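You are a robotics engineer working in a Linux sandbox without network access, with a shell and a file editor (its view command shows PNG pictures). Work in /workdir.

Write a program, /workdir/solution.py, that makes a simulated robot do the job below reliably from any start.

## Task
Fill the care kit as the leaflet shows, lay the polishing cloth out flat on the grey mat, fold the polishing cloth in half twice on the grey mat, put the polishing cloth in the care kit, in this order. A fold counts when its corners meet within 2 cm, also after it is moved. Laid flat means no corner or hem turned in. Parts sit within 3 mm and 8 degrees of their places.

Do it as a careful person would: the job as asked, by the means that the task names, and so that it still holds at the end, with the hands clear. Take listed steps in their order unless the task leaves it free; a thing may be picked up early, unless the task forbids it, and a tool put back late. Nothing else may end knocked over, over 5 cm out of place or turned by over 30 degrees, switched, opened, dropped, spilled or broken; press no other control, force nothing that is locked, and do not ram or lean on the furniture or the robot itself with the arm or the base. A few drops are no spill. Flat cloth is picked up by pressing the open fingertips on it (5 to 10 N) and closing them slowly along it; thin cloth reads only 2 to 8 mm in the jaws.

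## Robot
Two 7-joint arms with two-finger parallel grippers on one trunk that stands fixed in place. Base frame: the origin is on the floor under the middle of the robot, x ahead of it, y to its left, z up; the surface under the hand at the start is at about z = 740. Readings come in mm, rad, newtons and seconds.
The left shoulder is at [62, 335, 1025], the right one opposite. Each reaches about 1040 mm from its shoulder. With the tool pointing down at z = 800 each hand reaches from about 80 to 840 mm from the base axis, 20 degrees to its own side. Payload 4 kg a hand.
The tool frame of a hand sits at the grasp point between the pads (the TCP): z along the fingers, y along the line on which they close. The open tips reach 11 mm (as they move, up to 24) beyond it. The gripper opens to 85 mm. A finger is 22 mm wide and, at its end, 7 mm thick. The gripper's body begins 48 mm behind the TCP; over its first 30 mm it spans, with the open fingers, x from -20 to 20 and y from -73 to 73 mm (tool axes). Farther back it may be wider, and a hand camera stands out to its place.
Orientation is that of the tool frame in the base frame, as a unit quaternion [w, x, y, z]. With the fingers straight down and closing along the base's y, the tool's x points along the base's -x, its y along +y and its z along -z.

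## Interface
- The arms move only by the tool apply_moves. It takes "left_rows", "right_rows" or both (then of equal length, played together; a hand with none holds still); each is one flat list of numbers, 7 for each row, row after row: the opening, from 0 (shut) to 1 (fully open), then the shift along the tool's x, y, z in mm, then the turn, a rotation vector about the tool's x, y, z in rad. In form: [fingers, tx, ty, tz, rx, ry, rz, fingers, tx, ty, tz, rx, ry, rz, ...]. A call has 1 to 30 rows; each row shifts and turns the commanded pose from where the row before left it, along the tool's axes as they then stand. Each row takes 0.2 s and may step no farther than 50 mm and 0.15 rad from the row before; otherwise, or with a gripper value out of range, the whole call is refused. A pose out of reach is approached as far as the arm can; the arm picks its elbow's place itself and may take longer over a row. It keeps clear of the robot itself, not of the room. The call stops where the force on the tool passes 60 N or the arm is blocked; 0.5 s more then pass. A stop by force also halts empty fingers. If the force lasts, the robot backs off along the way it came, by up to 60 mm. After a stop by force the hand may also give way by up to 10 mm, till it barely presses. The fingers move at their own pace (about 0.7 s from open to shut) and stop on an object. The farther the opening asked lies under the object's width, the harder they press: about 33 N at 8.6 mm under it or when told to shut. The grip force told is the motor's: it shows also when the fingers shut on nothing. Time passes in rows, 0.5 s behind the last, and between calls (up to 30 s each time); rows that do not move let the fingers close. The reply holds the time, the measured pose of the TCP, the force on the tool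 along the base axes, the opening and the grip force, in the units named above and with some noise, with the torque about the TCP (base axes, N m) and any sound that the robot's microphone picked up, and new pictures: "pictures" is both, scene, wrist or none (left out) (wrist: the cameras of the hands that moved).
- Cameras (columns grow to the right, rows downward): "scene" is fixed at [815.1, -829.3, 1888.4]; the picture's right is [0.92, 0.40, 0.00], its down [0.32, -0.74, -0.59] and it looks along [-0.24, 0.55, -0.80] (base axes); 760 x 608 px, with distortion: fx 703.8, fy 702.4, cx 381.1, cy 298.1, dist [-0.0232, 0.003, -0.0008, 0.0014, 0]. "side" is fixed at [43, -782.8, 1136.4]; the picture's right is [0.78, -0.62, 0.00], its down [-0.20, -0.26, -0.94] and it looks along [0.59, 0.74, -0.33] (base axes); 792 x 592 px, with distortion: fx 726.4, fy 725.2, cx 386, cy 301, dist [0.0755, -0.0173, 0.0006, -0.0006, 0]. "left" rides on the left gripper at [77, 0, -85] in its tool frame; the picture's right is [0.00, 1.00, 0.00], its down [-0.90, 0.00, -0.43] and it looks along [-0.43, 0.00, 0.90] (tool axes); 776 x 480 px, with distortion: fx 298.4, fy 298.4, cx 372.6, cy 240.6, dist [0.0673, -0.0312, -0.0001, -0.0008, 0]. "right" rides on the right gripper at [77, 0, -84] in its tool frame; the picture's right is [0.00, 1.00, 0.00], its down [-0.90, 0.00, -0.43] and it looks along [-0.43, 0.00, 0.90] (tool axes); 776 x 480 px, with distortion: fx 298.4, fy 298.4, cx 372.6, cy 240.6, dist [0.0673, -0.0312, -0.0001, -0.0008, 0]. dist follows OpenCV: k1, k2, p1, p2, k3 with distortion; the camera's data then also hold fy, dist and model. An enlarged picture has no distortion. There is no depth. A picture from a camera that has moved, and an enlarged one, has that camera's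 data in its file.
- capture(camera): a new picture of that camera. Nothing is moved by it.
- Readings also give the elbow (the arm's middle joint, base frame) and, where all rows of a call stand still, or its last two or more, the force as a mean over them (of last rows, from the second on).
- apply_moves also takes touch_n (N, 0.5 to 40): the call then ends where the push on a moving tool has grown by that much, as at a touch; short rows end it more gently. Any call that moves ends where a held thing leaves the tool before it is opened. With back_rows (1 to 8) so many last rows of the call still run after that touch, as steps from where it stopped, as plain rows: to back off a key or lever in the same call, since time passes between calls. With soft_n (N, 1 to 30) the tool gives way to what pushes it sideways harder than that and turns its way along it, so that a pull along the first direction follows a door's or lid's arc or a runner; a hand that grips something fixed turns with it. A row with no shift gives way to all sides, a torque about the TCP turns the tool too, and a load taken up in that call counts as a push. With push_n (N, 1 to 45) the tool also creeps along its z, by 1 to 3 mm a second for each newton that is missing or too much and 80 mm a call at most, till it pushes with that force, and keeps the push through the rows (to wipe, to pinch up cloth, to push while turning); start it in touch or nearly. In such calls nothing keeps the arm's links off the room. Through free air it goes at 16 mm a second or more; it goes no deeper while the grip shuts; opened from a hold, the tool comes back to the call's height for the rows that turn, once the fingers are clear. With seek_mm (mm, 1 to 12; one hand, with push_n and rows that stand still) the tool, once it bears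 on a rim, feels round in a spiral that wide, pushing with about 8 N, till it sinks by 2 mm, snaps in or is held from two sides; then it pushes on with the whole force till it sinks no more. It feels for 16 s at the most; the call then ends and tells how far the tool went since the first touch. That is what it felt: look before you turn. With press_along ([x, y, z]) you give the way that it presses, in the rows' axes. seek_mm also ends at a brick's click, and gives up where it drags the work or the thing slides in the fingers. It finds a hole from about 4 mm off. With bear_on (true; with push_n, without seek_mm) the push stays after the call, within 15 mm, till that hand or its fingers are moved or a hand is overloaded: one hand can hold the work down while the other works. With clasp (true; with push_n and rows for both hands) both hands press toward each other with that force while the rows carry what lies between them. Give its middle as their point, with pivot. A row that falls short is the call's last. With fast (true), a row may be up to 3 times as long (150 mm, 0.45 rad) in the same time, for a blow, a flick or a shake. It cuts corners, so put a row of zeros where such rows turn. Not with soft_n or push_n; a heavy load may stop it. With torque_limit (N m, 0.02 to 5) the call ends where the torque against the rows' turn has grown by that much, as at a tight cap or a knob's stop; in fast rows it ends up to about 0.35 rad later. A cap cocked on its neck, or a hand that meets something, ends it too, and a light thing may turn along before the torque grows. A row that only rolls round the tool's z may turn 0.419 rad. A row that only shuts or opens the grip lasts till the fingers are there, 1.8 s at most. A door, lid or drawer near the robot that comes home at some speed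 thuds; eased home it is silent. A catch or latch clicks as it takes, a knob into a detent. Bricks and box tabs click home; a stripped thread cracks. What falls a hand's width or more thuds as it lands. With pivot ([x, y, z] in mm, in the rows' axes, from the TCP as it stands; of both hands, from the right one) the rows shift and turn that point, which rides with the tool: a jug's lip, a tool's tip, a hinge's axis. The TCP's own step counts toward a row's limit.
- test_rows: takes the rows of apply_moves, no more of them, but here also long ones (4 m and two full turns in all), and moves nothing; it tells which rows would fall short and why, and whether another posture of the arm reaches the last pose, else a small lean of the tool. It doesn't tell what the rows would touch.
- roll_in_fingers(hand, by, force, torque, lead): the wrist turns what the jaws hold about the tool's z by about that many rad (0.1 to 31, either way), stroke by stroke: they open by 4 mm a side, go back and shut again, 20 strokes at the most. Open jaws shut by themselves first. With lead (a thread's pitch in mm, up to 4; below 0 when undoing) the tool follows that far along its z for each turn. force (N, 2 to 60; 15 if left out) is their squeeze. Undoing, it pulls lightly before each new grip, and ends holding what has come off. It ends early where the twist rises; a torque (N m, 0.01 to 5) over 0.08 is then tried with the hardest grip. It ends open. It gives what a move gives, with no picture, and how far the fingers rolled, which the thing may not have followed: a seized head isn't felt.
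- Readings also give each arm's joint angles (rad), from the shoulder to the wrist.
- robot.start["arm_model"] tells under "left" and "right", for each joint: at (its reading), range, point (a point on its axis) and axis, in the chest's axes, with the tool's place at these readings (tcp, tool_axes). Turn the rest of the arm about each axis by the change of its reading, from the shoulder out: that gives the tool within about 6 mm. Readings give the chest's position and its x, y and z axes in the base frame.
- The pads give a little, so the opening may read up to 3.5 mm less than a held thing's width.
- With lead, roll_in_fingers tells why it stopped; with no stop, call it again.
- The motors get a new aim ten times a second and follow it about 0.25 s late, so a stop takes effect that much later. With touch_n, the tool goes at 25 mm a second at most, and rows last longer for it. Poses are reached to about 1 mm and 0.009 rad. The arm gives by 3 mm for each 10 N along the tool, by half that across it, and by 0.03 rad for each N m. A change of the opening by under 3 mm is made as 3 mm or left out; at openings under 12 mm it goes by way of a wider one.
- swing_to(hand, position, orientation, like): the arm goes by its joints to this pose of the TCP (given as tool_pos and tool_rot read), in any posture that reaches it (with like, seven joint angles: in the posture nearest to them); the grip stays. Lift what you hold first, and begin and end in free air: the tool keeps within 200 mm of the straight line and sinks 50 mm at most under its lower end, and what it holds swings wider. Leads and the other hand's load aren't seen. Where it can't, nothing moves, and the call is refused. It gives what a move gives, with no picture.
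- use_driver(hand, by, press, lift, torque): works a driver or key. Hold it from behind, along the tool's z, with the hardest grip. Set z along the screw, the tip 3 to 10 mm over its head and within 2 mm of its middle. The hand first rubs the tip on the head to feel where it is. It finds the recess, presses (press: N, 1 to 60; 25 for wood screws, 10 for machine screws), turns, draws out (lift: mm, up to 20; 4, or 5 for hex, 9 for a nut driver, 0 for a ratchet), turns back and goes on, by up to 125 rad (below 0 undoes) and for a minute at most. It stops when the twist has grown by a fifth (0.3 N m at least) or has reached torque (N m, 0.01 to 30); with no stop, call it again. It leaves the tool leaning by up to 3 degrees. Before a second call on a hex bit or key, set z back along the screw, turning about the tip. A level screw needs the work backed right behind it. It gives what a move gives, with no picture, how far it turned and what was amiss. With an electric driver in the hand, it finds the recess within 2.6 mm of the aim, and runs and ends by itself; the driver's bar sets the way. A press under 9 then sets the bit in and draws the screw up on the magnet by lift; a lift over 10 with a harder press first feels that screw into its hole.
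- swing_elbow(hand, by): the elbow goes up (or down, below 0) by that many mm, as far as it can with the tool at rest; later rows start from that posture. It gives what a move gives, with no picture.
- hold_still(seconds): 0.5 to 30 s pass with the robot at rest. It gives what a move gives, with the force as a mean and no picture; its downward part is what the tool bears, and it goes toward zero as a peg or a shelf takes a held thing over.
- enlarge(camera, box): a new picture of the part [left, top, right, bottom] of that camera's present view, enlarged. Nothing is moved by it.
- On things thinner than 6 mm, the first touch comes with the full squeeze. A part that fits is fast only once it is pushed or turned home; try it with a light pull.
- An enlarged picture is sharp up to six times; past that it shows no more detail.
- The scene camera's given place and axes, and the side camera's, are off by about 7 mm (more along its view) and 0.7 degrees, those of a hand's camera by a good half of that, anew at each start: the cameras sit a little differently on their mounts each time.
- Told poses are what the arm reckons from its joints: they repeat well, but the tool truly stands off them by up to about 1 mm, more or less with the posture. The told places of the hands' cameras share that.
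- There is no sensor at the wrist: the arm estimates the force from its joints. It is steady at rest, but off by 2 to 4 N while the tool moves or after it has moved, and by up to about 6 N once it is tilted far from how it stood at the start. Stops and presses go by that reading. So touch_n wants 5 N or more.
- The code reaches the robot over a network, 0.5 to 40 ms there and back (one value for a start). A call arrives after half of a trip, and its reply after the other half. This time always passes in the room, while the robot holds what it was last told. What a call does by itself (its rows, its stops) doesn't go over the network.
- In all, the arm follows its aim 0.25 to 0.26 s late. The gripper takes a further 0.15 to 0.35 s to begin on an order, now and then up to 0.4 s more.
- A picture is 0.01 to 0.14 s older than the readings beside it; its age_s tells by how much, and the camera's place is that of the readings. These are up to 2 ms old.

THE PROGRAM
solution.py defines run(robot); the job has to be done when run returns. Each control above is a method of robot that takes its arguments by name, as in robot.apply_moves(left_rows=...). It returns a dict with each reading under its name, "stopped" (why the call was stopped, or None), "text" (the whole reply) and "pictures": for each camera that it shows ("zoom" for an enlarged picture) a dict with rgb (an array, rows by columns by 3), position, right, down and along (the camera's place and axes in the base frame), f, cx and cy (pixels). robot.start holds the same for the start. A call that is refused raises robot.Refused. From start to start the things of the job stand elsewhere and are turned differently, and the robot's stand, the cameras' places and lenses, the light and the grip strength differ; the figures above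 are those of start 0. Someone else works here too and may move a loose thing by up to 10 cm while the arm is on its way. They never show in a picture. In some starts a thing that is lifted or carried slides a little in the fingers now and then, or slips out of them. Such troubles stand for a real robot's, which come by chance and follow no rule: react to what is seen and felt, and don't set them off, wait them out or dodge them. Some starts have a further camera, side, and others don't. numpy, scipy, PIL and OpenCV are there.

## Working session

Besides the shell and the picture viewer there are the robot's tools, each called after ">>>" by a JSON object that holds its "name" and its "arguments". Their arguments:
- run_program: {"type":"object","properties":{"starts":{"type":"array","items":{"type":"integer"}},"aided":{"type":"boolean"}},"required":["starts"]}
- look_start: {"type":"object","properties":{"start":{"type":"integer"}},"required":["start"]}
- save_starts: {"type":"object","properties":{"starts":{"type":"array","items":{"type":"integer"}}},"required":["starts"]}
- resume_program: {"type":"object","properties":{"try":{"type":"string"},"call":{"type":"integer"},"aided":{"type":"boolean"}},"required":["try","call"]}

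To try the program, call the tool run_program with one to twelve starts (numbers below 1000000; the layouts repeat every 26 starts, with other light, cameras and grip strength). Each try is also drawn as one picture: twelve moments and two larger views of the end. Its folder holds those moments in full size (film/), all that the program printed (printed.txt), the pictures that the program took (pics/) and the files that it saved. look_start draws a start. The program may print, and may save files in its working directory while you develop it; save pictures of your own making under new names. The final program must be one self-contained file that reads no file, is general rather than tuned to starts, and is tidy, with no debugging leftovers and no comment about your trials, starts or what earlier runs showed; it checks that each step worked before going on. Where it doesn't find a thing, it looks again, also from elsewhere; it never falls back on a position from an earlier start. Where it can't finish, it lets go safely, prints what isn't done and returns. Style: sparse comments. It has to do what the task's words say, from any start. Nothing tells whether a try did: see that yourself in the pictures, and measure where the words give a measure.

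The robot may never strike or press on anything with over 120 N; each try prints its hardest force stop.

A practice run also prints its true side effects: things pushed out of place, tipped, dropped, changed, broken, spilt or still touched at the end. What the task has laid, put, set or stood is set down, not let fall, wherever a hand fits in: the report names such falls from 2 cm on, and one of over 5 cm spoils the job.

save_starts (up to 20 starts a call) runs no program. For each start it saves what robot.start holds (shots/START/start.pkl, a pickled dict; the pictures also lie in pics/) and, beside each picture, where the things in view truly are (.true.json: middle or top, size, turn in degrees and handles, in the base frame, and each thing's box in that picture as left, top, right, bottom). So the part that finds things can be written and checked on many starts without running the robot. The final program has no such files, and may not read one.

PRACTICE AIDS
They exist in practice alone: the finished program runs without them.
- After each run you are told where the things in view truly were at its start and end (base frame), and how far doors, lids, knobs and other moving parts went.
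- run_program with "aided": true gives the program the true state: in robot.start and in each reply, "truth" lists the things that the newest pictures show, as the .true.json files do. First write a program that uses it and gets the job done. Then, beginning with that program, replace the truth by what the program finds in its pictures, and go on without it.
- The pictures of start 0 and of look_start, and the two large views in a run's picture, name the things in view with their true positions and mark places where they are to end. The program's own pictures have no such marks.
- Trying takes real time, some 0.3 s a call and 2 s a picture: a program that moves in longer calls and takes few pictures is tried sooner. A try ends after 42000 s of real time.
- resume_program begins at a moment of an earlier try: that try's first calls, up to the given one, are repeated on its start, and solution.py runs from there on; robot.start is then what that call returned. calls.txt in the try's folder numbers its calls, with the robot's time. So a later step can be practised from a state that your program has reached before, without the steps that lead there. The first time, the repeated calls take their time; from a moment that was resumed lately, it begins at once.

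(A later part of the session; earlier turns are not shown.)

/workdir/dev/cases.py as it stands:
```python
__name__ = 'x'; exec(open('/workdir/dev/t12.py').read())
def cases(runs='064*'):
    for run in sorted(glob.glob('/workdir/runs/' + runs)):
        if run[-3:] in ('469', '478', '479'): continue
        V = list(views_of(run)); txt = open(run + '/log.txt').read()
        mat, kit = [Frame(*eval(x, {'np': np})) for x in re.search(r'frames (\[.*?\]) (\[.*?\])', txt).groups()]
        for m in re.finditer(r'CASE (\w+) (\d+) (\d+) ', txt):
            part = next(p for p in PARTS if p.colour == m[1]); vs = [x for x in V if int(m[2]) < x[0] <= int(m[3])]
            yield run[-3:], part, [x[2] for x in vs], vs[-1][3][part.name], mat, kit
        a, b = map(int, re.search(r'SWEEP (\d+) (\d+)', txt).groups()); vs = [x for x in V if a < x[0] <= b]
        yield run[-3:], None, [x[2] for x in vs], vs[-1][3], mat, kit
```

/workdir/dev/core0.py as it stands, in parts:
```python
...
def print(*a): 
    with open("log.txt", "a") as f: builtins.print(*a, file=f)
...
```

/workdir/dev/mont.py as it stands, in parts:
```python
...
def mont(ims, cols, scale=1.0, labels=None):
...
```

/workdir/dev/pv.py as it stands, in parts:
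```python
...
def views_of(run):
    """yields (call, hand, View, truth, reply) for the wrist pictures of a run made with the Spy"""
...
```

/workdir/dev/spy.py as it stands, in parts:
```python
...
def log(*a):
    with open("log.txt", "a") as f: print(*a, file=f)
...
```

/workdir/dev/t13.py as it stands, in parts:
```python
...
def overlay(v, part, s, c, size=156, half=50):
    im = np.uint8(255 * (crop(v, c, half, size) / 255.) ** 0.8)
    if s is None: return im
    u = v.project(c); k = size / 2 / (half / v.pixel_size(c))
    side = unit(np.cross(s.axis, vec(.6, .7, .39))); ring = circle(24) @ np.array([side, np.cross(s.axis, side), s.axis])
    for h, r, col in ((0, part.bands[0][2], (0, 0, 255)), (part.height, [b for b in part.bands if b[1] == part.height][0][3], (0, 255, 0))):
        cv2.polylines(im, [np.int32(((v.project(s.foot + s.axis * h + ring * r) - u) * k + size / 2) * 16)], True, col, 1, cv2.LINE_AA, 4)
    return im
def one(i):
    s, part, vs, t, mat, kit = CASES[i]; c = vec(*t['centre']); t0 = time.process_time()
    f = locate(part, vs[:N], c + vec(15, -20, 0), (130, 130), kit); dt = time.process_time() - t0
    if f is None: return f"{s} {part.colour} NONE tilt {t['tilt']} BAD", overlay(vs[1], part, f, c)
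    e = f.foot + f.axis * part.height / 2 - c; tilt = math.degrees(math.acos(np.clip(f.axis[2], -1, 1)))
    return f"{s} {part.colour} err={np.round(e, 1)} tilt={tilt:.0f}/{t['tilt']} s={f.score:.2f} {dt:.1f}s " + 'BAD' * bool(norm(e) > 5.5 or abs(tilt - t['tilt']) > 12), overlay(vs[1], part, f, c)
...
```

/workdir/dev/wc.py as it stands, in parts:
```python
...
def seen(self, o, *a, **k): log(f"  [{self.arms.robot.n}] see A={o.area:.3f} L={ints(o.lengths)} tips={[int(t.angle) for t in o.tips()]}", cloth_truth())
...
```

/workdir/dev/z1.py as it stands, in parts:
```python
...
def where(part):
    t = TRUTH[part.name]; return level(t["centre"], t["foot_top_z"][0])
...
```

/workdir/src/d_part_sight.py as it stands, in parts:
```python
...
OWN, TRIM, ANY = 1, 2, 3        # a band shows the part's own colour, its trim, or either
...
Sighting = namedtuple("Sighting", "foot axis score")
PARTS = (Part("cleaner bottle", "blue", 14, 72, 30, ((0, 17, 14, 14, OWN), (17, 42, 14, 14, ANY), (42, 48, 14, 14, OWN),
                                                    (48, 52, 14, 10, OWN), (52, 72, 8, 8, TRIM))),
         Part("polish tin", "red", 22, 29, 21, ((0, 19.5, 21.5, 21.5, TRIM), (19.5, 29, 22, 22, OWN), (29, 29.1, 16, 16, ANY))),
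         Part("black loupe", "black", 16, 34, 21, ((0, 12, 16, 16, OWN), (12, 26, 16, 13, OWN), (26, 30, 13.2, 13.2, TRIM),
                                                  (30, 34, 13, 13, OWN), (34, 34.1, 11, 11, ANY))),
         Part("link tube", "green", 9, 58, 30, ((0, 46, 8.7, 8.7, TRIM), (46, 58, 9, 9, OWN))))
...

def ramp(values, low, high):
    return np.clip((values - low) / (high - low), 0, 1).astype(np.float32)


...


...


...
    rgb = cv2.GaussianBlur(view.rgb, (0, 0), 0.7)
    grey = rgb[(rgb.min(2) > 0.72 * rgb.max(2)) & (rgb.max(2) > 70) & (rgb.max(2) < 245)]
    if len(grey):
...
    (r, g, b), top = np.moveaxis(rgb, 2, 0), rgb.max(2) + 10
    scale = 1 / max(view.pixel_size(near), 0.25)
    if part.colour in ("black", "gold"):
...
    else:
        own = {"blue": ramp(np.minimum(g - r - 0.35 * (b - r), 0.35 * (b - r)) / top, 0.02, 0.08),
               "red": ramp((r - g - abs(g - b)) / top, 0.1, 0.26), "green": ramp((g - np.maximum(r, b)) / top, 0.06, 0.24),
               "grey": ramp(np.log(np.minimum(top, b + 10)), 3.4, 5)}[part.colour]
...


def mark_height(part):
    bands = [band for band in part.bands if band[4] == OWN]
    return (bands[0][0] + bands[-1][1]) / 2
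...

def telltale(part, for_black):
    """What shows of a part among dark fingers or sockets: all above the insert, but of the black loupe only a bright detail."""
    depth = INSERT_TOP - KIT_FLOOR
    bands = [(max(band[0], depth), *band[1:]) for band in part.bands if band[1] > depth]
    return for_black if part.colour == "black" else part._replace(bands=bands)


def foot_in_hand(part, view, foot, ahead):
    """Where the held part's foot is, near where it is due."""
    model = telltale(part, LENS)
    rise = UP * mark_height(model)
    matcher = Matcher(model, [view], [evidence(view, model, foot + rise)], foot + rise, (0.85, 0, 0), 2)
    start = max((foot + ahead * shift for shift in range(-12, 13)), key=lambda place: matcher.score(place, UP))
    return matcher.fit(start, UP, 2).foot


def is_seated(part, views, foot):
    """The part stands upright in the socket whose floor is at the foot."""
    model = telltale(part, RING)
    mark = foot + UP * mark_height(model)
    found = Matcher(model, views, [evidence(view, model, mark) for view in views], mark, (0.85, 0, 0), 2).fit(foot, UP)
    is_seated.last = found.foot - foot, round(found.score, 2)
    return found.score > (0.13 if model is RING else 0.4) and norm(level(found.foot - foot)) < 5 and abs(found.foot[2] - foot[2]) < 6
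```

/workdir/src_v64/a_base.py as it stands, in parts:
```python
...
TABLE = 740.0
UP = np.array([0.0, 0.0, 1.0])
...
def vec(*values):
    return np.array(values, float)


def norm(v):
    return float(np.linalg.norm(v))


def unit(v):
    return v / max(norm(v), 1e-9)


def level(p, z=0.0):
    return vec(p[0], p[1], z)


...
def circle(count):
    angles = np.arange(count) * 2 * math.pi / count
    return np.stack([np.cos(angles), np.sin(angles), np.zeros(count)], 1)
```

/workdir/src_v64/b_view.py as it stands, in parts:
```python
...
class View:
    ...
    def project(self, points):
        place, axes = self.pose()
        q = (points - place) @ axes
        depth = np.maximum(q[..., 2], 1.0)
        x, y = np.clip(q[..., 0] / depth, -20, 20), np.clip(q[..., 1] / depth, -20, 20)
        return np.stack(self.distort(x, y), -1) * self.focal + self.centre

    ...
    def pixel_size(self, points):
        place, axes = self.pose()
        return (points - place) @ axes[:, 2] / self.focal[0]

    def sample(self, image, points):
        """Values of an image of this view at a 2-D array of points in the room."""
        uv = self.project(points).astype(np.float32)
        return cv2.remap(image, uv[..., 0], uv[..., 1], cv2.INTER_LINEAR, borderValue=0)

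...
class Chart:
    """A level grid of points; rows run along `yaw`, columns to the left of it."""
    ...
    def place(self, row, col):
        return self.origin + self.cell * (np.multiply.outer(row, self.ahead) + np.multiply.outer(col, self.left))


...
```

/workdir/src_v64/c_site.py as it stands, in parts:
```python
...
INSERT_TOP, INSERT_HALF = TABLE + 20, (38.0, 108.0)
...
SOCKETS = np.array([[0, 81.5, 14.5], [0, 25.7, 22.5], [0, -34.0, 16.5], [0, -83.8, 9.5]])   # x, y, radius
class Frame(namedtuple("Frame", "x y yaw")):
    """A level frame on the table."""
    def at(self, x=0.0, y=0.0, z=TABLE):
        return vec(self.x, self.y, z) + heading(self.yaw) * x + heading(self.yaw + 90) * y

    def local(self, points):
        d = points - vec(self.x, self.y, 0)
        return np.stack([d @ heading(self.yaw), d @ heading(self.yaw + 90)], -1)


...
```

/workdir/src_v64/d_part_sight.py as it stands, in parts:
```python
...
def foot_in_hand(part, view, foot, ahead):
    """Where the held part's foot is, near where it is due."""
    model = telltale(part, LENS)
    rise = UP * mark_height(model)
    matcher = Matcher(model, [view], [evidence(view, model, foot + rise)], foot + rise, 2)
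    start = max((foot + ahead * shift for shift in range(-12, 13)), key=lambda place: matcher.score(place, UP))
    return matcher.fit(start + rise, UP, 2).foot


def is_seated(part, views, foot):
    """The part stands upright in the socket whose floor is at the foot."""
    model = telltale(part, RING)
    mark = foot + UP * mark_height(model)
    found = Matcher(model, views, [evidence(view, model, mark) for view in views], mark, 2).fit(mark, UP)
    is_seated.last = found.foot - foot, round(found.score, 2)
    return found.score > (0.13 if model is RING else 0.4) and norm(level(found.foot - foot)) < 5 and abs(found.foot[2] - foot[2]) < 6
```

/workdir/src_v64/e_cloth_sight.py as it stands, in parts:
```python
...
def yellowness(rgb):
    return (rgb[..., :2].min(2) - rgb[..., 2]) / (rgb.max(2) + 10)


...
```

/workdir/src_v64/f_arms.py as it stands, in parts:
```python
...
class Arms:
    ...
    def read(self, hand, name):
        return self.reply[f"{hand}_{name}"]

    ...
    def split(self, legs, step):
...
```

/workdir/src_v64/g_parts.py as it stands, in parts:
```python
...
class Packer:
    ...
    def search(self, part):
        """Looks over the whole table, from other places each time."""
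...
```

```bash
cd /workdir && cp -r src src_v64 && python - <<'E'
s = open('src/d_part_sight.py').read()
head = s[:s.index('def ramp(')]
tail = s[s.index('def telltale('):]
body = '''def ramp(values, low, high):
    return np.clip((values - low) / (high - low), 0, 1).astype(np.float32)


def square(half):
    return np.ones((int(half) * 2 + 1,) * 2)


def edge_directions(image):
    """The gradients of all channels, with their angles doubled so that a step's sign does not matter."""
    down, right = np.gradient(image, axis=(0, 1))
    return np.square(right + 1j * down).sum(2)


def evidence(view, part, near, kit=None):
    """Four layers: how much each pixel looks like the part's own colour and like its trim, and the edges' directions."""
    rgb = cv2.GaussianBlur(view.rgb, (0, 0), 0.7)
    grey = rgb[(rgb.min(2) > 0.72 * rgb.max(2)) & (rgb.max(2) > 70) & (rgb.max(2) < 245)]
    if len(grey):
        rgb = rgb / np.median(grey / grey.mean(1, keepdims=True), 0)
    (r, g, b), top = np.moveaxis(rgb, 2, 0), rgb.max(2) + 10
    scale = 1 / max(view.pixel_size(near), 0.25)
    if part.colour in ("black", "gold"):
        own = ramp(1 - top / cv2.morphologyEx(top, cv2.MORPH_CLOSE, square(24 * scale)), 0.2, 0.45) * ramp(-abs(b - r) / top, -0.3, -0.2)
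        for x, y, radius in SOCKETS if kit else ():
            cv2.fillConvexPoly(own, np.int32(view.project(kit.at(x, y, INSERT_TOP) + circle(24) * (radius + 2))), 0)
        trim = ramp(yellowness(rgb), 0.1, 0.3) * cv2.dilate(own, square(4 * scale))
        own, trim = (own, trim) if part.colour == "black" else (trim, 0 * own)
    else:
        own = {"blue": ramp(np.minimum(g - r - 0.35 * (b - r), 0.35 * (b - r)) / top, 0.02, 0.08),
               "red": ramp((r - g - abs(g - b)) / top, 0.1, 0.26), "green": ramp((g - np.maximum(r, b)) / top, 0.06, 0.24),
               "grey": ramp(np.log(np.minimum(top, b + 10)), 3.4, 5)}[part.colour]
        trim = ramp(np.log(rgb.min(2) + 10), 4.3, 5.3)
    edges = edge_directions(np.log(rgb + 10))
    edges /= abs(edges) + P["t"] ** 2
    return np.float32(np.dstack([own, trim, edges.real, edges.imag]) * view.clear[..., None])


def mark_height(part):
    bands = [band for band in part.bands if band[4] == OWN]
    return (bands[0][0] + bands[-1][1]) / 2


def sink(part, axis):
    """How far the part reaches below the middle of its foot."""
    return part.radius * math.hypot(*axis[:2]) - min(0, part.height * axis[2])


P = dict(t=0.03, w=(0.55, 0.1, 0.35), wb=(0.4, 0.25, 0.35))


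class Matcher:
    """Scores poses of a part near a point by drawing it into patches of the views."""

    CELL, HALF = 0.7, 128

    def __init__(self, part, views, maps, point, weights, border=5):
        self.part, self.weights, self.margin, self.patches = part, weights, square(border / self.CELL), []
        for view, layers in zip(views, maps):
            if view.pixel_size(point) > 0 and view.sample(view.clear, point[None, None])[0, 0] > 0.99:
                zoom = view.pixel_size(point) / self.CELL
                offset = self.HALF - view.project(point) * zoom
                cut = [cv2.warpAffine(image, np.c_[np.eye(2) * zoom, offset], (2 * self.HALF,) * 2) for image in (layers, view.clear)]
                self.patches.append((view, zoom, offset, *cut))

    def templates(self, foot, axis):
        """For each patch: its view, zoom and layers, and the weights that the pose gives them in a box."""
        side = unit(np.cross(axis, vec(0.6, 0.7, 0.39)))
        ring, bands = circle(24) @ np.array([side, np.cross(axis, side), axis]), np.array(self.part.bands)
        rings = foot + bands[:, :2, None, None] * axis + bands[:, 2:4, None, None] * ring
        for view, zoom, offset, layers, clear in self.patches:
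            pixels = np.clip(view.project(rings) * zoom + offset, 10, 2 * self.HALF - 11)
            low, high = np.int32(pixels.min((0, 1, 2))) - 9, np.int32(pixels.max((0, 1, 2))) + 10
            box = np.s_[low[1]:high[1], low[0]:high[0]]
            drawn, along = np.zeros(clear[box].shape, np.uint8), (view.pose()[0] - foot) @ axis
            for i in np.argsort(-abs(bands[:, 0] - along) - abs(bands[:, 1] - along) + 1e-3 * bands[:, 0] * np.sign(along - bands[:, 0])):
                cv2.fillConvexPoly(drawn, cv2.convexHull(np.int32((pixels[i] - low) * 16).reshape(-1, 2)), int(bands[i, 4]), cv2.LINE_4, 4)
            regions = [[region * clear[box] for region in (drawn == kind, cv2.dilate(drawn & kind, self.margin) > drawn & kind)] for kind in (OWN, TRIM)]
            contrasts = [inside / (inside.sum() + 40) - around / (around.sum() + 40) for inside, around in regions]
            rim = edge_directions(cv2.GaussianBlur(np.float32(drawn > 0), (0, 0), 1)[..., None]) * clear[box]
            rim /= abs(rim).sum() + 1e-3
            yield view, zoom, layers, box, np.dstack([*contrasts, rim.real, rim.imag]) * np.float32(self.weights)[[0, 1, 2, 2]]

    def score(self, foot, axis):
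        return sum(np.vdot(layers[box], weights) for _, _, layers, box, weights in self.templates(foot, axis)) / max(len(self.patches), 1)

    def scan(self, mark, axis):
        """The best place near the mark for the part with that axis, on the table or a little above it."""
        foot = level(mark - axis * mark_height(self.part), TABLE + sink(self.part, axis))
        shifts = np.moveaxis(np.mgrid[-20:21:2.0, -20:21:2.0, 0:22:7.0], 0, -1).reshape(1, -1, 3)
        middle, scores = foot + axis * self.part.height / 2, -0.002 * shifts[..., 2]
        for view, zoom, layers, box, weights in self.templates(foot, axis):
            uv = np.float32((view.project(middle + shifts) - view.project(middle)) * zoom + (box[1].start, box[0].start))
            scores += cv2.remap(cv2.matchTemplate(layers, weights, cv2.TM_CCORR), uv, None, cv2.INTER_LINEAR) / len(self.patches)
        return Sighting(foot + shifts[0, scores.argmax()], axis, scores.max())

    def fit(self, foot, axis, freedom=3):
        """Refines the coloured middle's x and y, then z, then the axis; a part rests on or above the table."""
        mark = foot + axis * mark_height(self.part)

        def pose(x):
            x = np.pad(x, (0, 6 - freedom))
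            way = Rotation.from_rotvec(x[3:] / 20).apply(axis)
            foot = mark + x[:3] - way * mark_height(self.part)
            return foot + UP * max(0, TABLE + sink(self.part, way) - foot[2]), way

        def cost(x):
            foot, way = pose(x)
            return 0.002 * (foot[2] - sink(self.part, way) - TABLE) - self.score(foot, way)

        fit = minimize(cost, np.zeros(freedom), method="Nelder-Mead", options={
            "initial_simplex": np.eye(freedom + 1, freedom) * 3 - 0.5, "xatol": 0.15, "fatol": 0.003, "maxfev": 40 * freedom})
        return Sighting(*pose(fit.x), -fit.fun)


def candidates(part, views, maps, centre, half, count=4):
    """Points in the room at which two views or more show a patch of the part's colour."""
    chart, best, heights = Chart(level(centre), half, 3.0), 0, 0
    sizes = [max(view.pixel_size(level(centre, TABLE)), 0.5) for view in views]
    patches = [cv2.erode(cv2.dilate(layers[..., 0], square(11 / size)), square(P.get("e", 8) / size)) for layers, size in zip(maps, sizes)]
    for z in TABLE + np.arange(10, 70, 10):
        patch = np.sort([view.sample(image, chart.points + UP * z) for view, image in zip(views, patches)], 0)[-2]
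        score = cv2.GaussianBlur(patch, (0, 0), part.radius / 4.5) - cv2.GaussianBlur(patch, (0, 0), part.radius / 1.8)
        heights, best = np.where(score > best, z, heights), np.maximum(score, best)
    rows, cols = np.nonzero((best == ndimage.maximum_filter(best, 13)) & (best > 0.04))
    order = np.argsort(-best[rows, cols])[:count]
    return [chart.place(row, col) + UP * heights[row, col] for row, col in zip(rows[order], cols[order])]


def locate(part, views, centre, half, kit):
    """Where and how the part stands or lies, or None."""
    maps = [evidence(view, part, level(centre, TABLE + 20), kit) for view in views]
    best = Sighting(None, None, 0.0)
    for mark in candidates(part, views, maps, centre, half):
        matcher = Matcher(part, views, maps, mark, P["wb"] if part.colour == "black" else P["w"])
        guesses = sorted((matcher.scan(mark, axis) for axis in (UP, -UP, *circle(18))), key=lambda guess: -guess.score)
        fits = [matcher.fit(guess.foot, guess.axis, 3 if guess.axis[2] else 6) for guess in guesses[:3] if guess.score > 0.85 * guesses[0].score > 0.15]
        best = max([best, *fits], key=lambda seen: seen.score)
        if best.score > P.get("sure", 0.6):
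            break
    return best if best.score > P.get("least", 0.1) else None


'''
tail = tail.replace('foot + rise, 2)\n', 'foot + rise, (0.85, 0, 0), 2)\n').replace('matcher.fit(start + rise, UP, 2)', 'matcher.fit(start, UP, 2)').replace('mark, 2).fit(mark, UP)', 'mark, (0.85, 0, 0), 2).fit(foot, UP)')
open('src/d_part_sight.py', 'w').write(head + body + tail)
t = open('dev/t13.py').read().replace('(130, 130)); dt', '(130, 130), kit); dt'); open('dev/t13.py', 'w').write(t)
E
OMP_NUM_THREADS=1 python dev/t13.py 3
```

```text
470 black err=[-2.   0.3  0. ] tilt=0/0 s=0.71 1.9s 
471 black err=[-0.9 -1.2  0.3] tilt=0/0 s=0.60 1.5s 
472 black err=[-0.3  2.8 -1. ] tilt=0/2 s=0.56 4.8s 
473 black err=[-0.8 -0.1  0.4] tilt=0/0 s=0.73 1.6s 
474 black err=[ 0.2 -0.1  0.5] tilt=0/0 s=0.53 4.7s 
475 black err=[ 0.1 -0.2  0. ] tilt=0/0 s=0.53 4.3s 
476 black err=[-0.3  1.1  1.3] tilt=91/98 s=0.66 1.9s 
477 black err=[-1.   0.2  1.9] tilt=93/98 s=0.73 1.3s 
461/58 black err=[-0.9 -0.6  1.5] tilt=92/98 s=0.65 1.3s 
461/67 black err=[-2.2 -0.7  2.1] tilt=94/98 s=0.70 1.6s 
461/71 black err=[-2.3 -0.9  2.5] tilt=95/98 s=0.67 1.6s 
461/74 black err=[-1.6 -1.1  1.4] tilt=92/98 s=0.67 1.6s 
461/101 black err=[-3.  -0.3  2. ] tilt=93/98 s=0.66 1.5s 
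461/109 black err=[-0.4 -0.9  1.4] tilt=91/98 s=0.68 1.6s 
461/112 black err=[-2.3 -0.4  2.6] tilt=95/98 s=0.62 1.4s 
461/120 black err=[-3.9 -0.7  1. ] tilt=90/98 s=0.65 1.0s 
461/128 black err=[-2.4  0.4  1.1] tilt=90/98 s=0.63 1.4s 
468 blue err=[-0.1 -0.8  0. ] tilt=90/90 s=0.66 1.8s 
470 blue err=[-2.4  0.1  0.1] tilt=88/89 s=0.78 1.8s 
471 blue err=[-0.3  0.8  0. ] tilt=90/90 s=0.74 2.1s 
472 blue err=[ 0.6 -0.2 -1.2] tilt=96/90 s=0.79 2.3s 
473 blue err=[-1.6 -0.3  1.1] tilt=92/90 s=0.82 2.3s 
474 blue err=[-0.8  2.8  0. ] tilt=90/90 s=0.72 2.5s 
475 blue err=[-0.6  0.5  1.3] tilt=88/90 s=0.81 1.8s 
476 blue err=[ 1.6 -0.6  0.3] tilt=90/91 s=0.81 1.8s 
477 blue err=[ 0.7 -0.   0. ] tilt=90/90 s=0.69 2.0s 
468 green err=[ 0.2 -0.6  0. ] tilt=90/90 s=0.71 2.4s 
470 green err=[-1.6  0.9  0.4] tilt=91/90 s=0.64 1.8s 
471 green err=[ 0.9  1.2 -1.2] tilt=86/86 s=0.78 1.6s 
472 green err=[ 0.9 -0.5  1. ] tilt=92/90 s=0.78 2.0s 
473 green err=[-1.2  0.8  1.1] tilt=92/90 s=0.70 2.0s 
474 green err=[-0.4  2.8  0.2] tilt=90/90 s=0.75 1.8s 
475 green err=[-0.5 -0.4  1.2] tilt=93/89 s=0.74 1.8s 
476 green err=[1.  0.2 0.5] tilt=91/90 s=0.62 1.9s 
477 green err=[-1.3 -2.  -0.9] tilt=90/90 s=0.74 2.1s 
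468 red err=[-0.5 -1.  -1.6] tilt=0/5 s=0.69 1.7s 
470 red err=[-1.  -0.  -0.5] tilt=0/1 s=0.72 1.8s 
471 red err=[ 1.2  1.6 -0.5] tilt=0/1 s=0.71 1.7s 
472 red err=[0.1 2.  0. ] tilt=90/89 s=0.71 2.3s 
473 red err=[-0.8  0.2  0.5] tilt=0/0 s=0.74 1.7s 
474 red err=[-0.2  2.4 -0.5] tilt=0/0 s=0.69 1.7s 
476 red err=[ 0.5 -0.2  0.5] tilt=0/0 s=0.76 1.3s 
477 red NONE tilt 175 BAD
1 bad of 43
```

```bash
cd /workdir && cat > dev/t14.py <<'E'
exec(open('/workdir/dev/t13.py').read().split('if sys.argv[0]')[0])
ims, lab = [], []
for s, part, vs, t, mat, kit in cases('064_start477'):
    if part is PARTS[1] or part is None:
        c = vec(*(t if part else t['polish tin'])['centre'])
        for v in vs:
            if v.pixel_size(c) > 0 and v.sample(v.clear, c[None, None])[0, 0] > .99:
                ims.append(overlay(v, PARTS[1], None, c)); lab.append('477' + 'n' * bool(part))
for n, h, v, T, r in views_of('/workdir/runs/063_start458'):
    c = vec(*T['polish tin']['centre'])
    if n > 33 and v.pixel_size(c) > 0 and v.sample(v.clear, c[None, None])[0, 0] > .99: ims.append(overlay(v, PARTS[1], None, c)); lab.append(f'458/{n}')
print(c)
cv2.imwrite('/workdir/view/z.png', mont(ims, 9, 1.0, lab))
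E
python dev/t14.py
```

```text
[472. 311. 754.]
```

View /workdir/view/z.png

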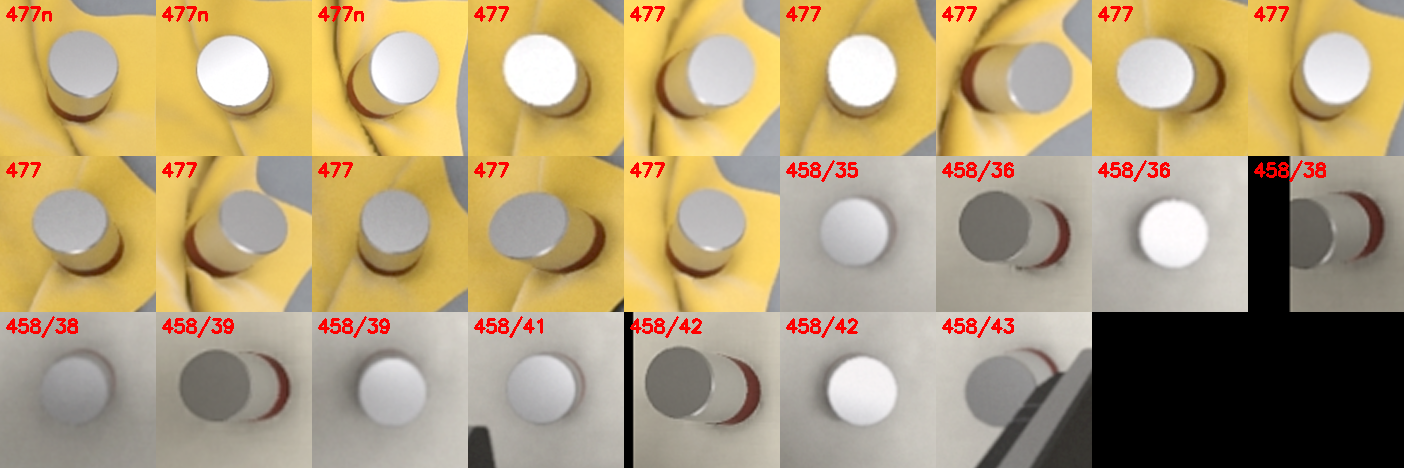

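```bash
cd /workdir && python - <<'E'
s = open('src/d_part_sight.py').read()
s = s.replace('ramp((r - g - abs(g - b)) / top, 0.1, 0.26)', 'ramp((r - g - 0.6 * abs(g - b)) / top, 0.1, 0.26)')
s = s.replace('np.mgrid[-20:21:2.0, -20:21:2.0, 0:22:7.0]', 'np.mgrid[-26:27:2.0, -26:27:2.0, 0:22:7.0]')
s = s.replace('''        patch = np.sort([view.sample(image, chart.points + UP * z) for view, image in zip(views, patches)], 0)[-2]
''', '''        second, first = np.sort([view.sample(image, chart.points + UP * z) for view, image in zip(views, patches)], 0)[-2:]
        patch = second + first * 3 / (z - TABLE)
''').replace('Points in the room at which two views or more show a patch of the part\'s colour.', 'Points in the room at which two views show a patch of the part\'s colour, or one view does just over the table.')
open('src/d_part_sight.py', 'w').write(s)
E
cat > dev/t15.py <<'E'
exec(open('/workdir/dev/t13.py').read().split('if sys.argv[0]')[0])
def frames_of(run):
    m = eval(re.search(r"cal \[.*?\] (\[.*?\])", open(run + '/log.txt').read())[1]); return Frame(m[0], m[1], 0), Frame(m[0] + 92, m[1] - 322, 0)
def build(kind):
    out = []
    if kind == 'sweep':
        for s, part, vs, T, mat, kit in cases():
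            if part is None:
                for p in PARTS:
                    for x, y, half in ((50, 380, (290, 210)), (-30, 0, (210, 200)), (-20, -330, (220, 160))):
                        c = vec(*T[p.name]['centre']); l = abs(mat.local(c) - (x, y)) - half
                        if l.max() < 0 or l.max() > 50: out.append((s, p, vs[:N], T[p.name] if l.max() < 0 else None, mat.at(x, y), half, kit))
        return out
    for run in sorted(glob.glob('/workdir/runs/063*')):
        V = list(views_of(run)); txt = open(run + '/log.txt').read(); mat, kit = frames_of(run)
        if kind == 'survey':
            vs = [x for x in V[:6]]
            for p in PARTS: out.append((run[-3:], p, [x[2] for x in vs], vs[0][3].get(p.name), mat.at(50, 370), (290, 220), kit))
        for m in re.finditer(r'(search \w+\n)?  \[(\d+)\] saw (\w+)', txt):
            p = next(p for p in PARTS if p.colour == m[3]); n = int(m[2])
            vs = [x for x in V if x[0] <= n][-6 if m[1] else -2:]; t = vs[-1][3][p.name]; c = vec(*t['centre'])
            if kind == 'near' and not m[1] and all(x[2].pixel_size(c) > 0 and x[2].sample(x[2].clear, c[None, None])[0, 0] > .99 for x in vs) and not (run[-3:] in ('461', '465') and n > 50):
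                out.append((f'{run[-3:]}/{n}', p, [x[2] for x in vs], t, c + vec(5, -5, 0), (130, 130), kit))
            if kind == 'search' and m[1] and n < 100:
                for x, y, half in ((50, 380, (290, 210)), (-30, 0, (210, 200)), (-20, -330, (220, 160))):
                    l = abs(mat.local(c) - (x, y)) - half
                    if l.max() < 0 or l.max() > 50: out.append((f'{run[-3:]}/{n}', p, [x[2] for x in vs], t if l.max() < 0 else None, mat.at(x, y), half, kit))
        if kind == 'search' and run[-3:] == '458':
            for n in (37, 40, 43):
                vs = [x for x in V if x[0] <= n][-6:]; out.append((f'458/{n}', PARTS[1], [x[2] for x in vs], vs[-1][3]['polish tin'], mat.at(50, 380), (290, 210), kit))
    return out
def one(i):
    s, part, vs, t, c, half, kit = CASES[i]; t0 = time.process_time()
    f = locate(part, vs, c, half, kit); dt = time.process_time() - t0
    if t is None: return f"{s} {part.colour} absent " + (f"FALSE s={f.score:.2f} at {np.round(f.foot)} {np.round(f.axis, 1)}" if f else '') + f" {dt:.1f}s", None, None
    if f is None: return f"{s} {part.colour} NONE tilt {t['tilt']} {t['centre']} BAD", None, None
    e = f.foot + f.axis * part.height / 2 - t['centre']; tilt = math.degrees(math.acos(np.clip(f.axis[2], -1, 1)))
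    return f"{s} {part.colour} err={np.round(e, 1)} tilt={tilt:.0f}/{t['tilt']} s={f.score:.2f} {dt:.1f}s " + 'BAD' * bool(norm(e) > 5.5 or abs(tilt - t['tilt']) > 12), e, (part.colour, f.score)
import multiprocessing as mp
cv2.setNumThreads(1); N = int(sys.argv[2]) if len(sys.argv) > 2 else 12; CASES = build(sys.argv[1])
sys.modules['x'] = sys.modules['__main__']
R = mp.Pool(2).map(one, range(len(CASES)))
for r in R:
    if 'BAD' in r[0] or 'FALSE' in r[0] or r[2] and r[2][1] < 0.45: print(r[0])
E = np.array([r[1] for r in R if r[1] is not None and 'BAD' not in r[0]])
print(sys.argv[1], sum('BAD' in r[0] for r in R), 'bad of', len(R), 'rms', np.sqrt((E ** 2).mean(0)).round(2), 'max', abs(E).max(0).round(1), 'cpu', max(float(re.search(r'([\d.]+)s( |$)', r[0] + ' 0s')[1]) for r in R))
for p in PARTS:
    S = [r[2][1] for r in R if r[2] and r[2][0] == p.colour and 'BAD' not in r[0]]
    if S: print(p.colour, np.percentile(S, (0, 10, 50, 100)).round(2))
E
export OMP_NUM_THREADS=1; python dev/t13.py 3 red; python dev/t15.py near; python dev/t15.py survey; python dev/t15.py search
```

```text
468 red err=[-0.6 -1.  -1.3] tilt=0/5 s=0.72 1.6s 
470 red err=[-1.1  0.1  0. ] tilt=0/1 s=0.73 1.7s 
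471 red err=[ 1.2  1.5 -0.5] tilt=0/1 s=0.72 1.6s 
472 red err=[0.2 1.9 0. ] tilt=90/89 s=0.72 2.2s 
473 red err=[-0.8  0.1  0.7] tilt=0/0 s=0.75 1.6s 
474 red err=[-0.2  2.3 -0.5] tilt=0/0 s=0.72 1.5s 
476 red err=[ 0.5 -0.2  0.5] tilt=0/0 s=0.77 1.5s 
477 red err=[ 0.2 -2.2 -2.5] tilt=180/175 s=0.51 1.6s 
0 bad of 8
465/45 black err=[-0.9 -0.2  0.2] tilt=0/0 s=0.43 2.9s 
near 0 bad of 77 rms [0.86 0.92 0.4 ] max [2.1 2.4 1.6] cpu 2.9
blue [0.66 0.69 0.71 0.81]
red [0.71 0.73 0.76 0.78]
black [0.43 0.68 0.72 0.74]
green [0.61 0.65 0.67 0.7 ]
survey 0 bad of 48 rms [1.05 1.   0.5 ] max [3.1 2.9 1.8] cpu 3.0
blue [0.63 0.67 0.7  0.73]
red [0.7  0.73 0.77 0.81]
black [0.61 0.63 0.69 0.73]
green [0.6  0.61 0.65 0.71]
458/40 red err=[ 3.  -0.6  0.5] tilt=180/180 s=0.41 2.7s 
458/43 red err=[ 2.1 -0.5  0.5] tilt=180/180 s=0.38 2.5s 
461/56 black absent FALSE s=0.25 at [831. 253. 756.] [0.1 1.  0. ] 10.1s
461/56 black err=[ 107.7 -234.7    2.3] tilt=85/98 s=0.19 6.5s BAD
461/81 black absent FALSE s=0.38 at [ 873. -140.  759.] [-0.2  1.   0.2] 9.5s
461/90 black absent FALSE s=0.38 at [ 873. -140.  758.] [-0.2  1.   0.2] 8.8s
461/99 black absent FALSE s=0.37 at [ 873. -140.  758.] [-0.2  1.   0.2] 8.9s
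465/48 black absent FALSE s=0.23 at [781. 101. 756.] [0.1 1.  0. ] 8.6s
465/48 black absent FALSE s=0.27 at [780. -94. 758.] [ 0.2  1.  -0. ] 7.3s
465/58 black absent FALSE s=0.22 at [717. 543. 756.] [0.1 1.  0.2] 6.8s
465/58 black absent FALSE s=0.27 at [780. -96. 758.] [ 0.2  1.  -0.1] 7.0s
465/66 black absent FALSE s=0.22 at [715. 542. 756.] [0.1 1.  0.2] 6.2s
465/66 black absent FALSE s=0.27 at [780. -94. 758.] [ 0.2  1.  -0.1] 5.7s
465/74 black absent FALSE s=0.22 at [781. 100. 756.] [0.1 1.  0. ] 7.6s
465/74 black absent FALSE s=0.26 at [781. -96. 758.] [ 0.2  1.  -0. ] 7.2s
465/83 black absent FALSE s=0.22 at [717. 542. 756.] [0.  1.  0.2] 6.2s
465/83 black absent FALSE s=0.27 at [780. -92. 758.] [ 0.2  1.  -0.1] 5.9s
465/94 black absent FALSE s=0.22 at [781. 101. 756.] [0.1 1.  0.1] 7.7s
465/94 black absent FALSE s=0.27 at [780. -94. 758.] [ 0.2  1.  -0.1] 7.5s
search 1 bad of 48 rms [1.23 1.37 0.85] max [3.  2.8 1.4] cpu 10.1
blue [0.76 0.76 0.77 0.77]
red [0.38 0.39 0.44 0.75]
black [0.49 0.49 0.5  0.7 ]
green [0.63 0.63 0.65 0.68]
```

```bash
cd /workdir && cat > dev/t16.py <<'E'
exec(open('/workdir/dev/t13.py').read().split('if sys.argv[0]')[0])
V = list(views_of('/workdir/runs/063_start461')); mat, kit = Frame(665, 90, 0), Frame(757, -232, 0)
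vs = [x for x in V if x[0] <= 56][-6:]; print(vs[-1][3]['black loupe'])
vs = [x[2] for x in vs]; p = PARTS[2]
maps = [evidence(v, p, mat.at(-30, 0, 760), kit) for v in vs]
print(candidates(p, vs, maps, mat.at(-30, 0), (210, 200), 10))
ims = [np.uint8(v.rgb[..., ::-1]) for v in vs[:2]] + [np.uint8(255 * np.dstack([m[..., 0], m[..., 1], np.hypot(m[..., 2], m[..., 3]) * .5])) for m in maps[:2]]
cv2.imwrite('/workdir/view/z.png', mont(ims, 2, 1.0, list('abcd')))
E
python dev/t16.py
```

```text
{'name': 'black loupe', 'centre': [678.0, -91.0, 755.0], 'size': [32.0, 32.0, 34.0], 'yaw': -92.0, 'tilt': 98, 'foot_top_z': [734.0, 776.0]}
[array([572., 130., 750.]), array([674., -80., 750.]), array([737., 265., 750.]), array([ 512., -110.,  760.]), array([845., 163., 750.]), array([ 845., -110.,  750.]), array([662., -47., 790.]), array([ 767., -110.,  760.]), array([683.,  97., 750.]), array([479., 289., 750.])]
```

View /workdir/view/z.png

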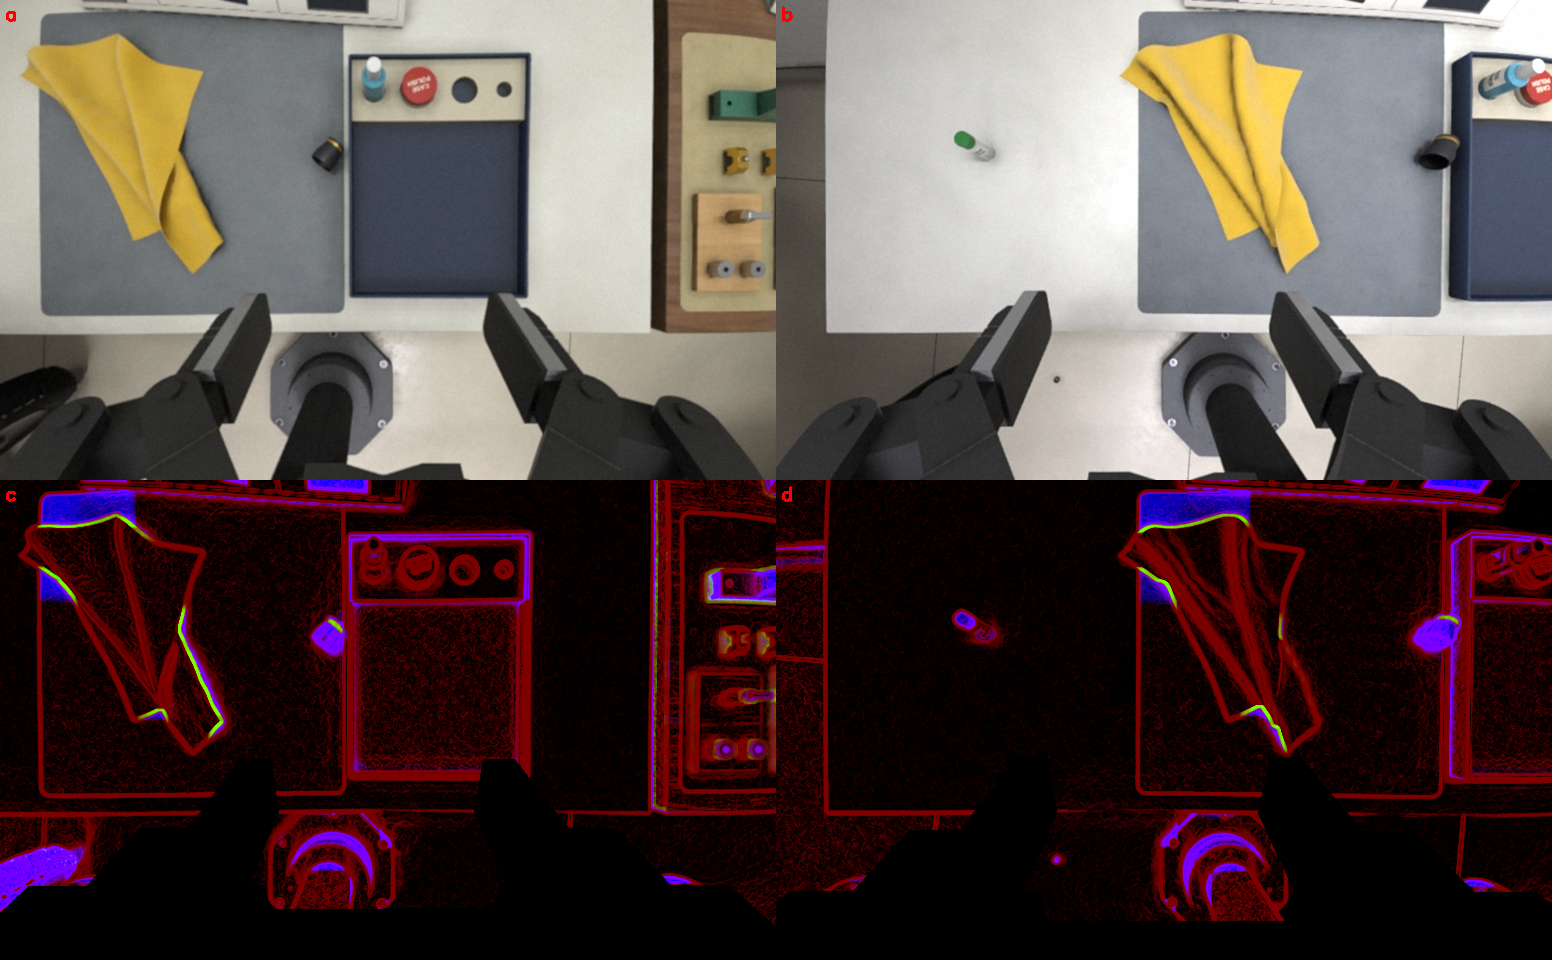

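```bash
cd /workdir && python - <<'E'
s = open('dev/t15.py').read()
s = s.replace("    if kind == 'sweep':", """    if kind == 'absent':
        for s, part, vs, t, mat, kit in cases():
            if part:
                T = [x[3] for x in views_of(glob.glob('/workdir/runs/064_start' + s)[0]) if x[2].file == vs[-1].file][0]; c = vec(*t['centre'])
                for p in PARTS:
                    if p is not part and abs(vec(*T[p.name]['centre']) - c).max() > 170: out.append((s, p, vs[:N], None, c, (130, 130), kit))
        return out
    if kind == 'sweep':""")
open('dev/t15.py', 'w').write(s)
E
export OMP_NUM_THREADS=1; time python dev/t15.py sweep 6 | sort -k4 | tail -40
```

```text
black [0.5  0.53 0.58 0.74]
477 red err=[ 0.7 -1.9 -0.6] tilt=180/175 s=0.45 2.8s 
green [0.59 0.61 0.71 0.74]
red [0.45 0.65 0.74 0.79]
blue [0.69 0.71 0.76 0.8 ]
474 black absent FALSE s=0.16 at [578. 160. 740.] [0. 0. 1.] 7.7s
471 blue absent FALSE s=0.18 at [ 603. -192.  740.] [0. 0. 1.] 3.1s
474 blue absent FALSE s=0.19 at [ 645. -316.  740.] [0. 0. 1.] 3.3s
474 black absent FALSE s=0.19 at [376.  24. 740.] [0. 0. 1.] 5.8s
477 blue absent FALSE s=0.19 at [547.  54. 754.] [-0.8 -0.6 -0. ] 4.1s
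468 black absent FALSE s=0.20 at [ 443. -481.  756.] [ 1.  -0.   0.1] 6.2s
472 blue absent FALSE s=0.20 at [707. 185. 740.] [0. 0. 1.] 2.9s
471 blue absent FALSE s=0.20 at [725.  80. 755.] [ 0.9  0.3 -0. ] 5.2s
468 blue absent FALSE s=0.20 at [749. -29. 740.] [0. 0. 1.] 5.2s
470 black absent FALSE s=0.20 at [840. 168. 759.] [ 0.1  1.  -0.1] 7.5s
471 red absent FALSE s=0.20 at [915. 191. 768.] [ 0.9 -0.4 -0.2] 2.7s
472 blue absent FALSE s=0.21 at [706. 185. 740.] [0. 0. 1.] 4.5s
476 green absent FALSE s=0.21 at [717.  79. 758.] [ 0.5  0.8 -0.2] 6.2s
473 blue absent FALSE s=0.22 at [637. 410. 740.] [0. 0. 1.] 4.2s
468 black absent FALSE s=0.22 at [781. 123. 763.] [ 0.2 -1.  -0.2] 7.2s
471 black absent FALSE s=0.22 at [964. 212. 765.] [-1.   0.1 -0.3] 6.0s
473 black absent FALSE s=0.23 at [374. 162. 740.] [0. 0. 1.] 5.8s
sweep 2 bad of 101 rms [0.92 1.32 0.95] max [2.5 4.3 2.8] cpu 10.8
471 black NONE tilt 0 [603.0, -192.0, 757.0] BAD
468 black NONE tilt 1 [750.0, -28.0, 758.0] BAD
real	3m5.271s
user	5m46.656s
sys	0m1.247s
```

```bash
cd /workdir && export OMP_NUM_THREADS=1; time python dev/t15.py absent 2 2>&1 | grep FALSE | sort -k5 | tail -12; python dev/t13.py 2 | awk '{print}' | grep "BAD\|bad\|s=0.[0-4]"
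```

```text
476 black absent FALSE s=0.25 at [851. 171. 758.] [-0.2  1.   0.1] 3.8s
471 black absent FALSE s=0.25 at [858.  40. 756.] [-0.2 -1.   0.1] 4.0s
474 black absent FALSE s=0.26 at [438. 192. 757.] [-0.1 -1.  -0. ] 3.2s
471 black absent FALSE s=0.26 at [563.  -1. 756.] [1.  0.3 0.1] 3.6s
468 black absent FALSE s=0.27 at [497. -75. 756.] [ 0.5 -0.9  0. ] 2.5s
477 black absent FALSE s=0.27 at [765.  -8. 760.] [ 0.3  0.9 -0.1] 3.9s
474 black absent FALSE s=0.27 at [777.  37. 774.] [ 0.  0. -1.] 3.6s
468 black absent FALSE s=0.29 at [497. 354. 740.] [0. 0. 1.] 3.6s
473 black absent FALSE s=0.31 at [535. 113. 754.] [ 0.4 -0.8  0.5] 3.6s
470 black absent FALSE s=0.34 at [753. 177. 756.] [-0.9 -0.3  0.1] 3.0s
470 black absent FALSE s=0.38 at [889.  90. 771.] [-0.1 -1.   0. ] 3.5s
470 black absent FALSE s=0.53 at [649. 123. 758.] [ 1.  0. -0.] 3.8s
477 red err=[ 0.1 -2.5 -2.5] tilt=180/175 s=0.47 0.7s 
0 bad of 43
real	1m16.907s
user	1m54.861s
sys	0m1.368s
```

```bash
cd /workdir && cat > dev/t16.py <<'E'
exec(open('/workdir/dev/t13.py').read().split('if sys.argv[0]')[0])
ims, lab = [], []; p = PARTS[2]
def show(vs, c, kit, tag):
    for v in vs:
        if v.pixel_size(c) > 0 and v.sample(v.clear, c[None, None])[0, 0] > .99:
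            ims.append(overlay(v, p, None, c)); m = evidence(v, p, c, kit); rgb = v.rgb
            v.rgb = 255 * np.dstack([np.hypot(m[..., 2], m[..., 3]) * .5, m[..., 1], m[..., 0]]); ims.append(overlay(v, p, None, c)); v.rgb = rgb; lab.extend([tag, ''])
for run in ('471', '468', '470'):
  for s, part, vs, t, mat, kit in cases('064_start' + run):
    if part is None and run != '470':
        c = vec(*t['black loupe']['centre']); show(vs[:6], c, kit, s); print(mat, kit, c)
        maps = [evidence(v, p, c, kit) for v in vs[:6]]; print(np.round(candidates(p, vs[:6], maps, level(c), (200, 200), 12)).tolist())
    if part and run == '470' and norm(level(vec(*t['centre']) - vec(649, 123, 0))) < 170: show(vs[:2], vec(649, 123, 758), kit, s)
cv2.imwrite('/workdir/view/z.png', mont(ims, 8, 1.0, lab))
E
python dev/t16.py
```

```text
Frame(x=np.float64(715.7265891751948), y=np.float64(-10.290779829518163), yaw=np.float64(-0.16443652150238824)) Frame(x=np.float64(805.9469309948685), y=np.float64(-333.10773667588956), yaw=np.float64(-0.13559554301028473)) [ 603. -192.  757.]
[[604.0, -185.0, 750.0], [775.0, -221.0, 750.0], [535.0, -53.0, 750.0], [589.0, 7.0, 750.0], [442.0, -185.0, 750.0], [547.0, -218.0, 750.0], [691.0, -41.0, 750.0], [631.0, -62.0, 750.0], [688.0, -215.0, 750.0], [430.0, -74.0, 750.0], [448.0, -98.0, 800.0], [751.0, -392.0, 800.0]]
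Frame(x=np.float64(615.635683526767), y=np.float64(-60.862227958573826), yaw=np.float64(-0.077239649680163)) Frame(x=np.float64(706.1761781572146), y=np.float64(-380.92368686944775), yaw=np.float64(-0.04720220981006329)) [750. -28. 758.]
[[799.0, -174.0, 750.0], [802.0, -228.0, 750.0], [670.0, -228.0, 800.0], [784.0, 126.0, 750.0], [865.0, 42.0, 760.0], [679.0, 24.0, 750.0], [766.0, 42.0, 750.0], [805.0, -84.0, 750.0], [748.0, -90.0, 800.0], [787.0, 75.0, 750.0], [814.0, -18.0, 750.0], [622.0, -135.0, 750.0]]
```

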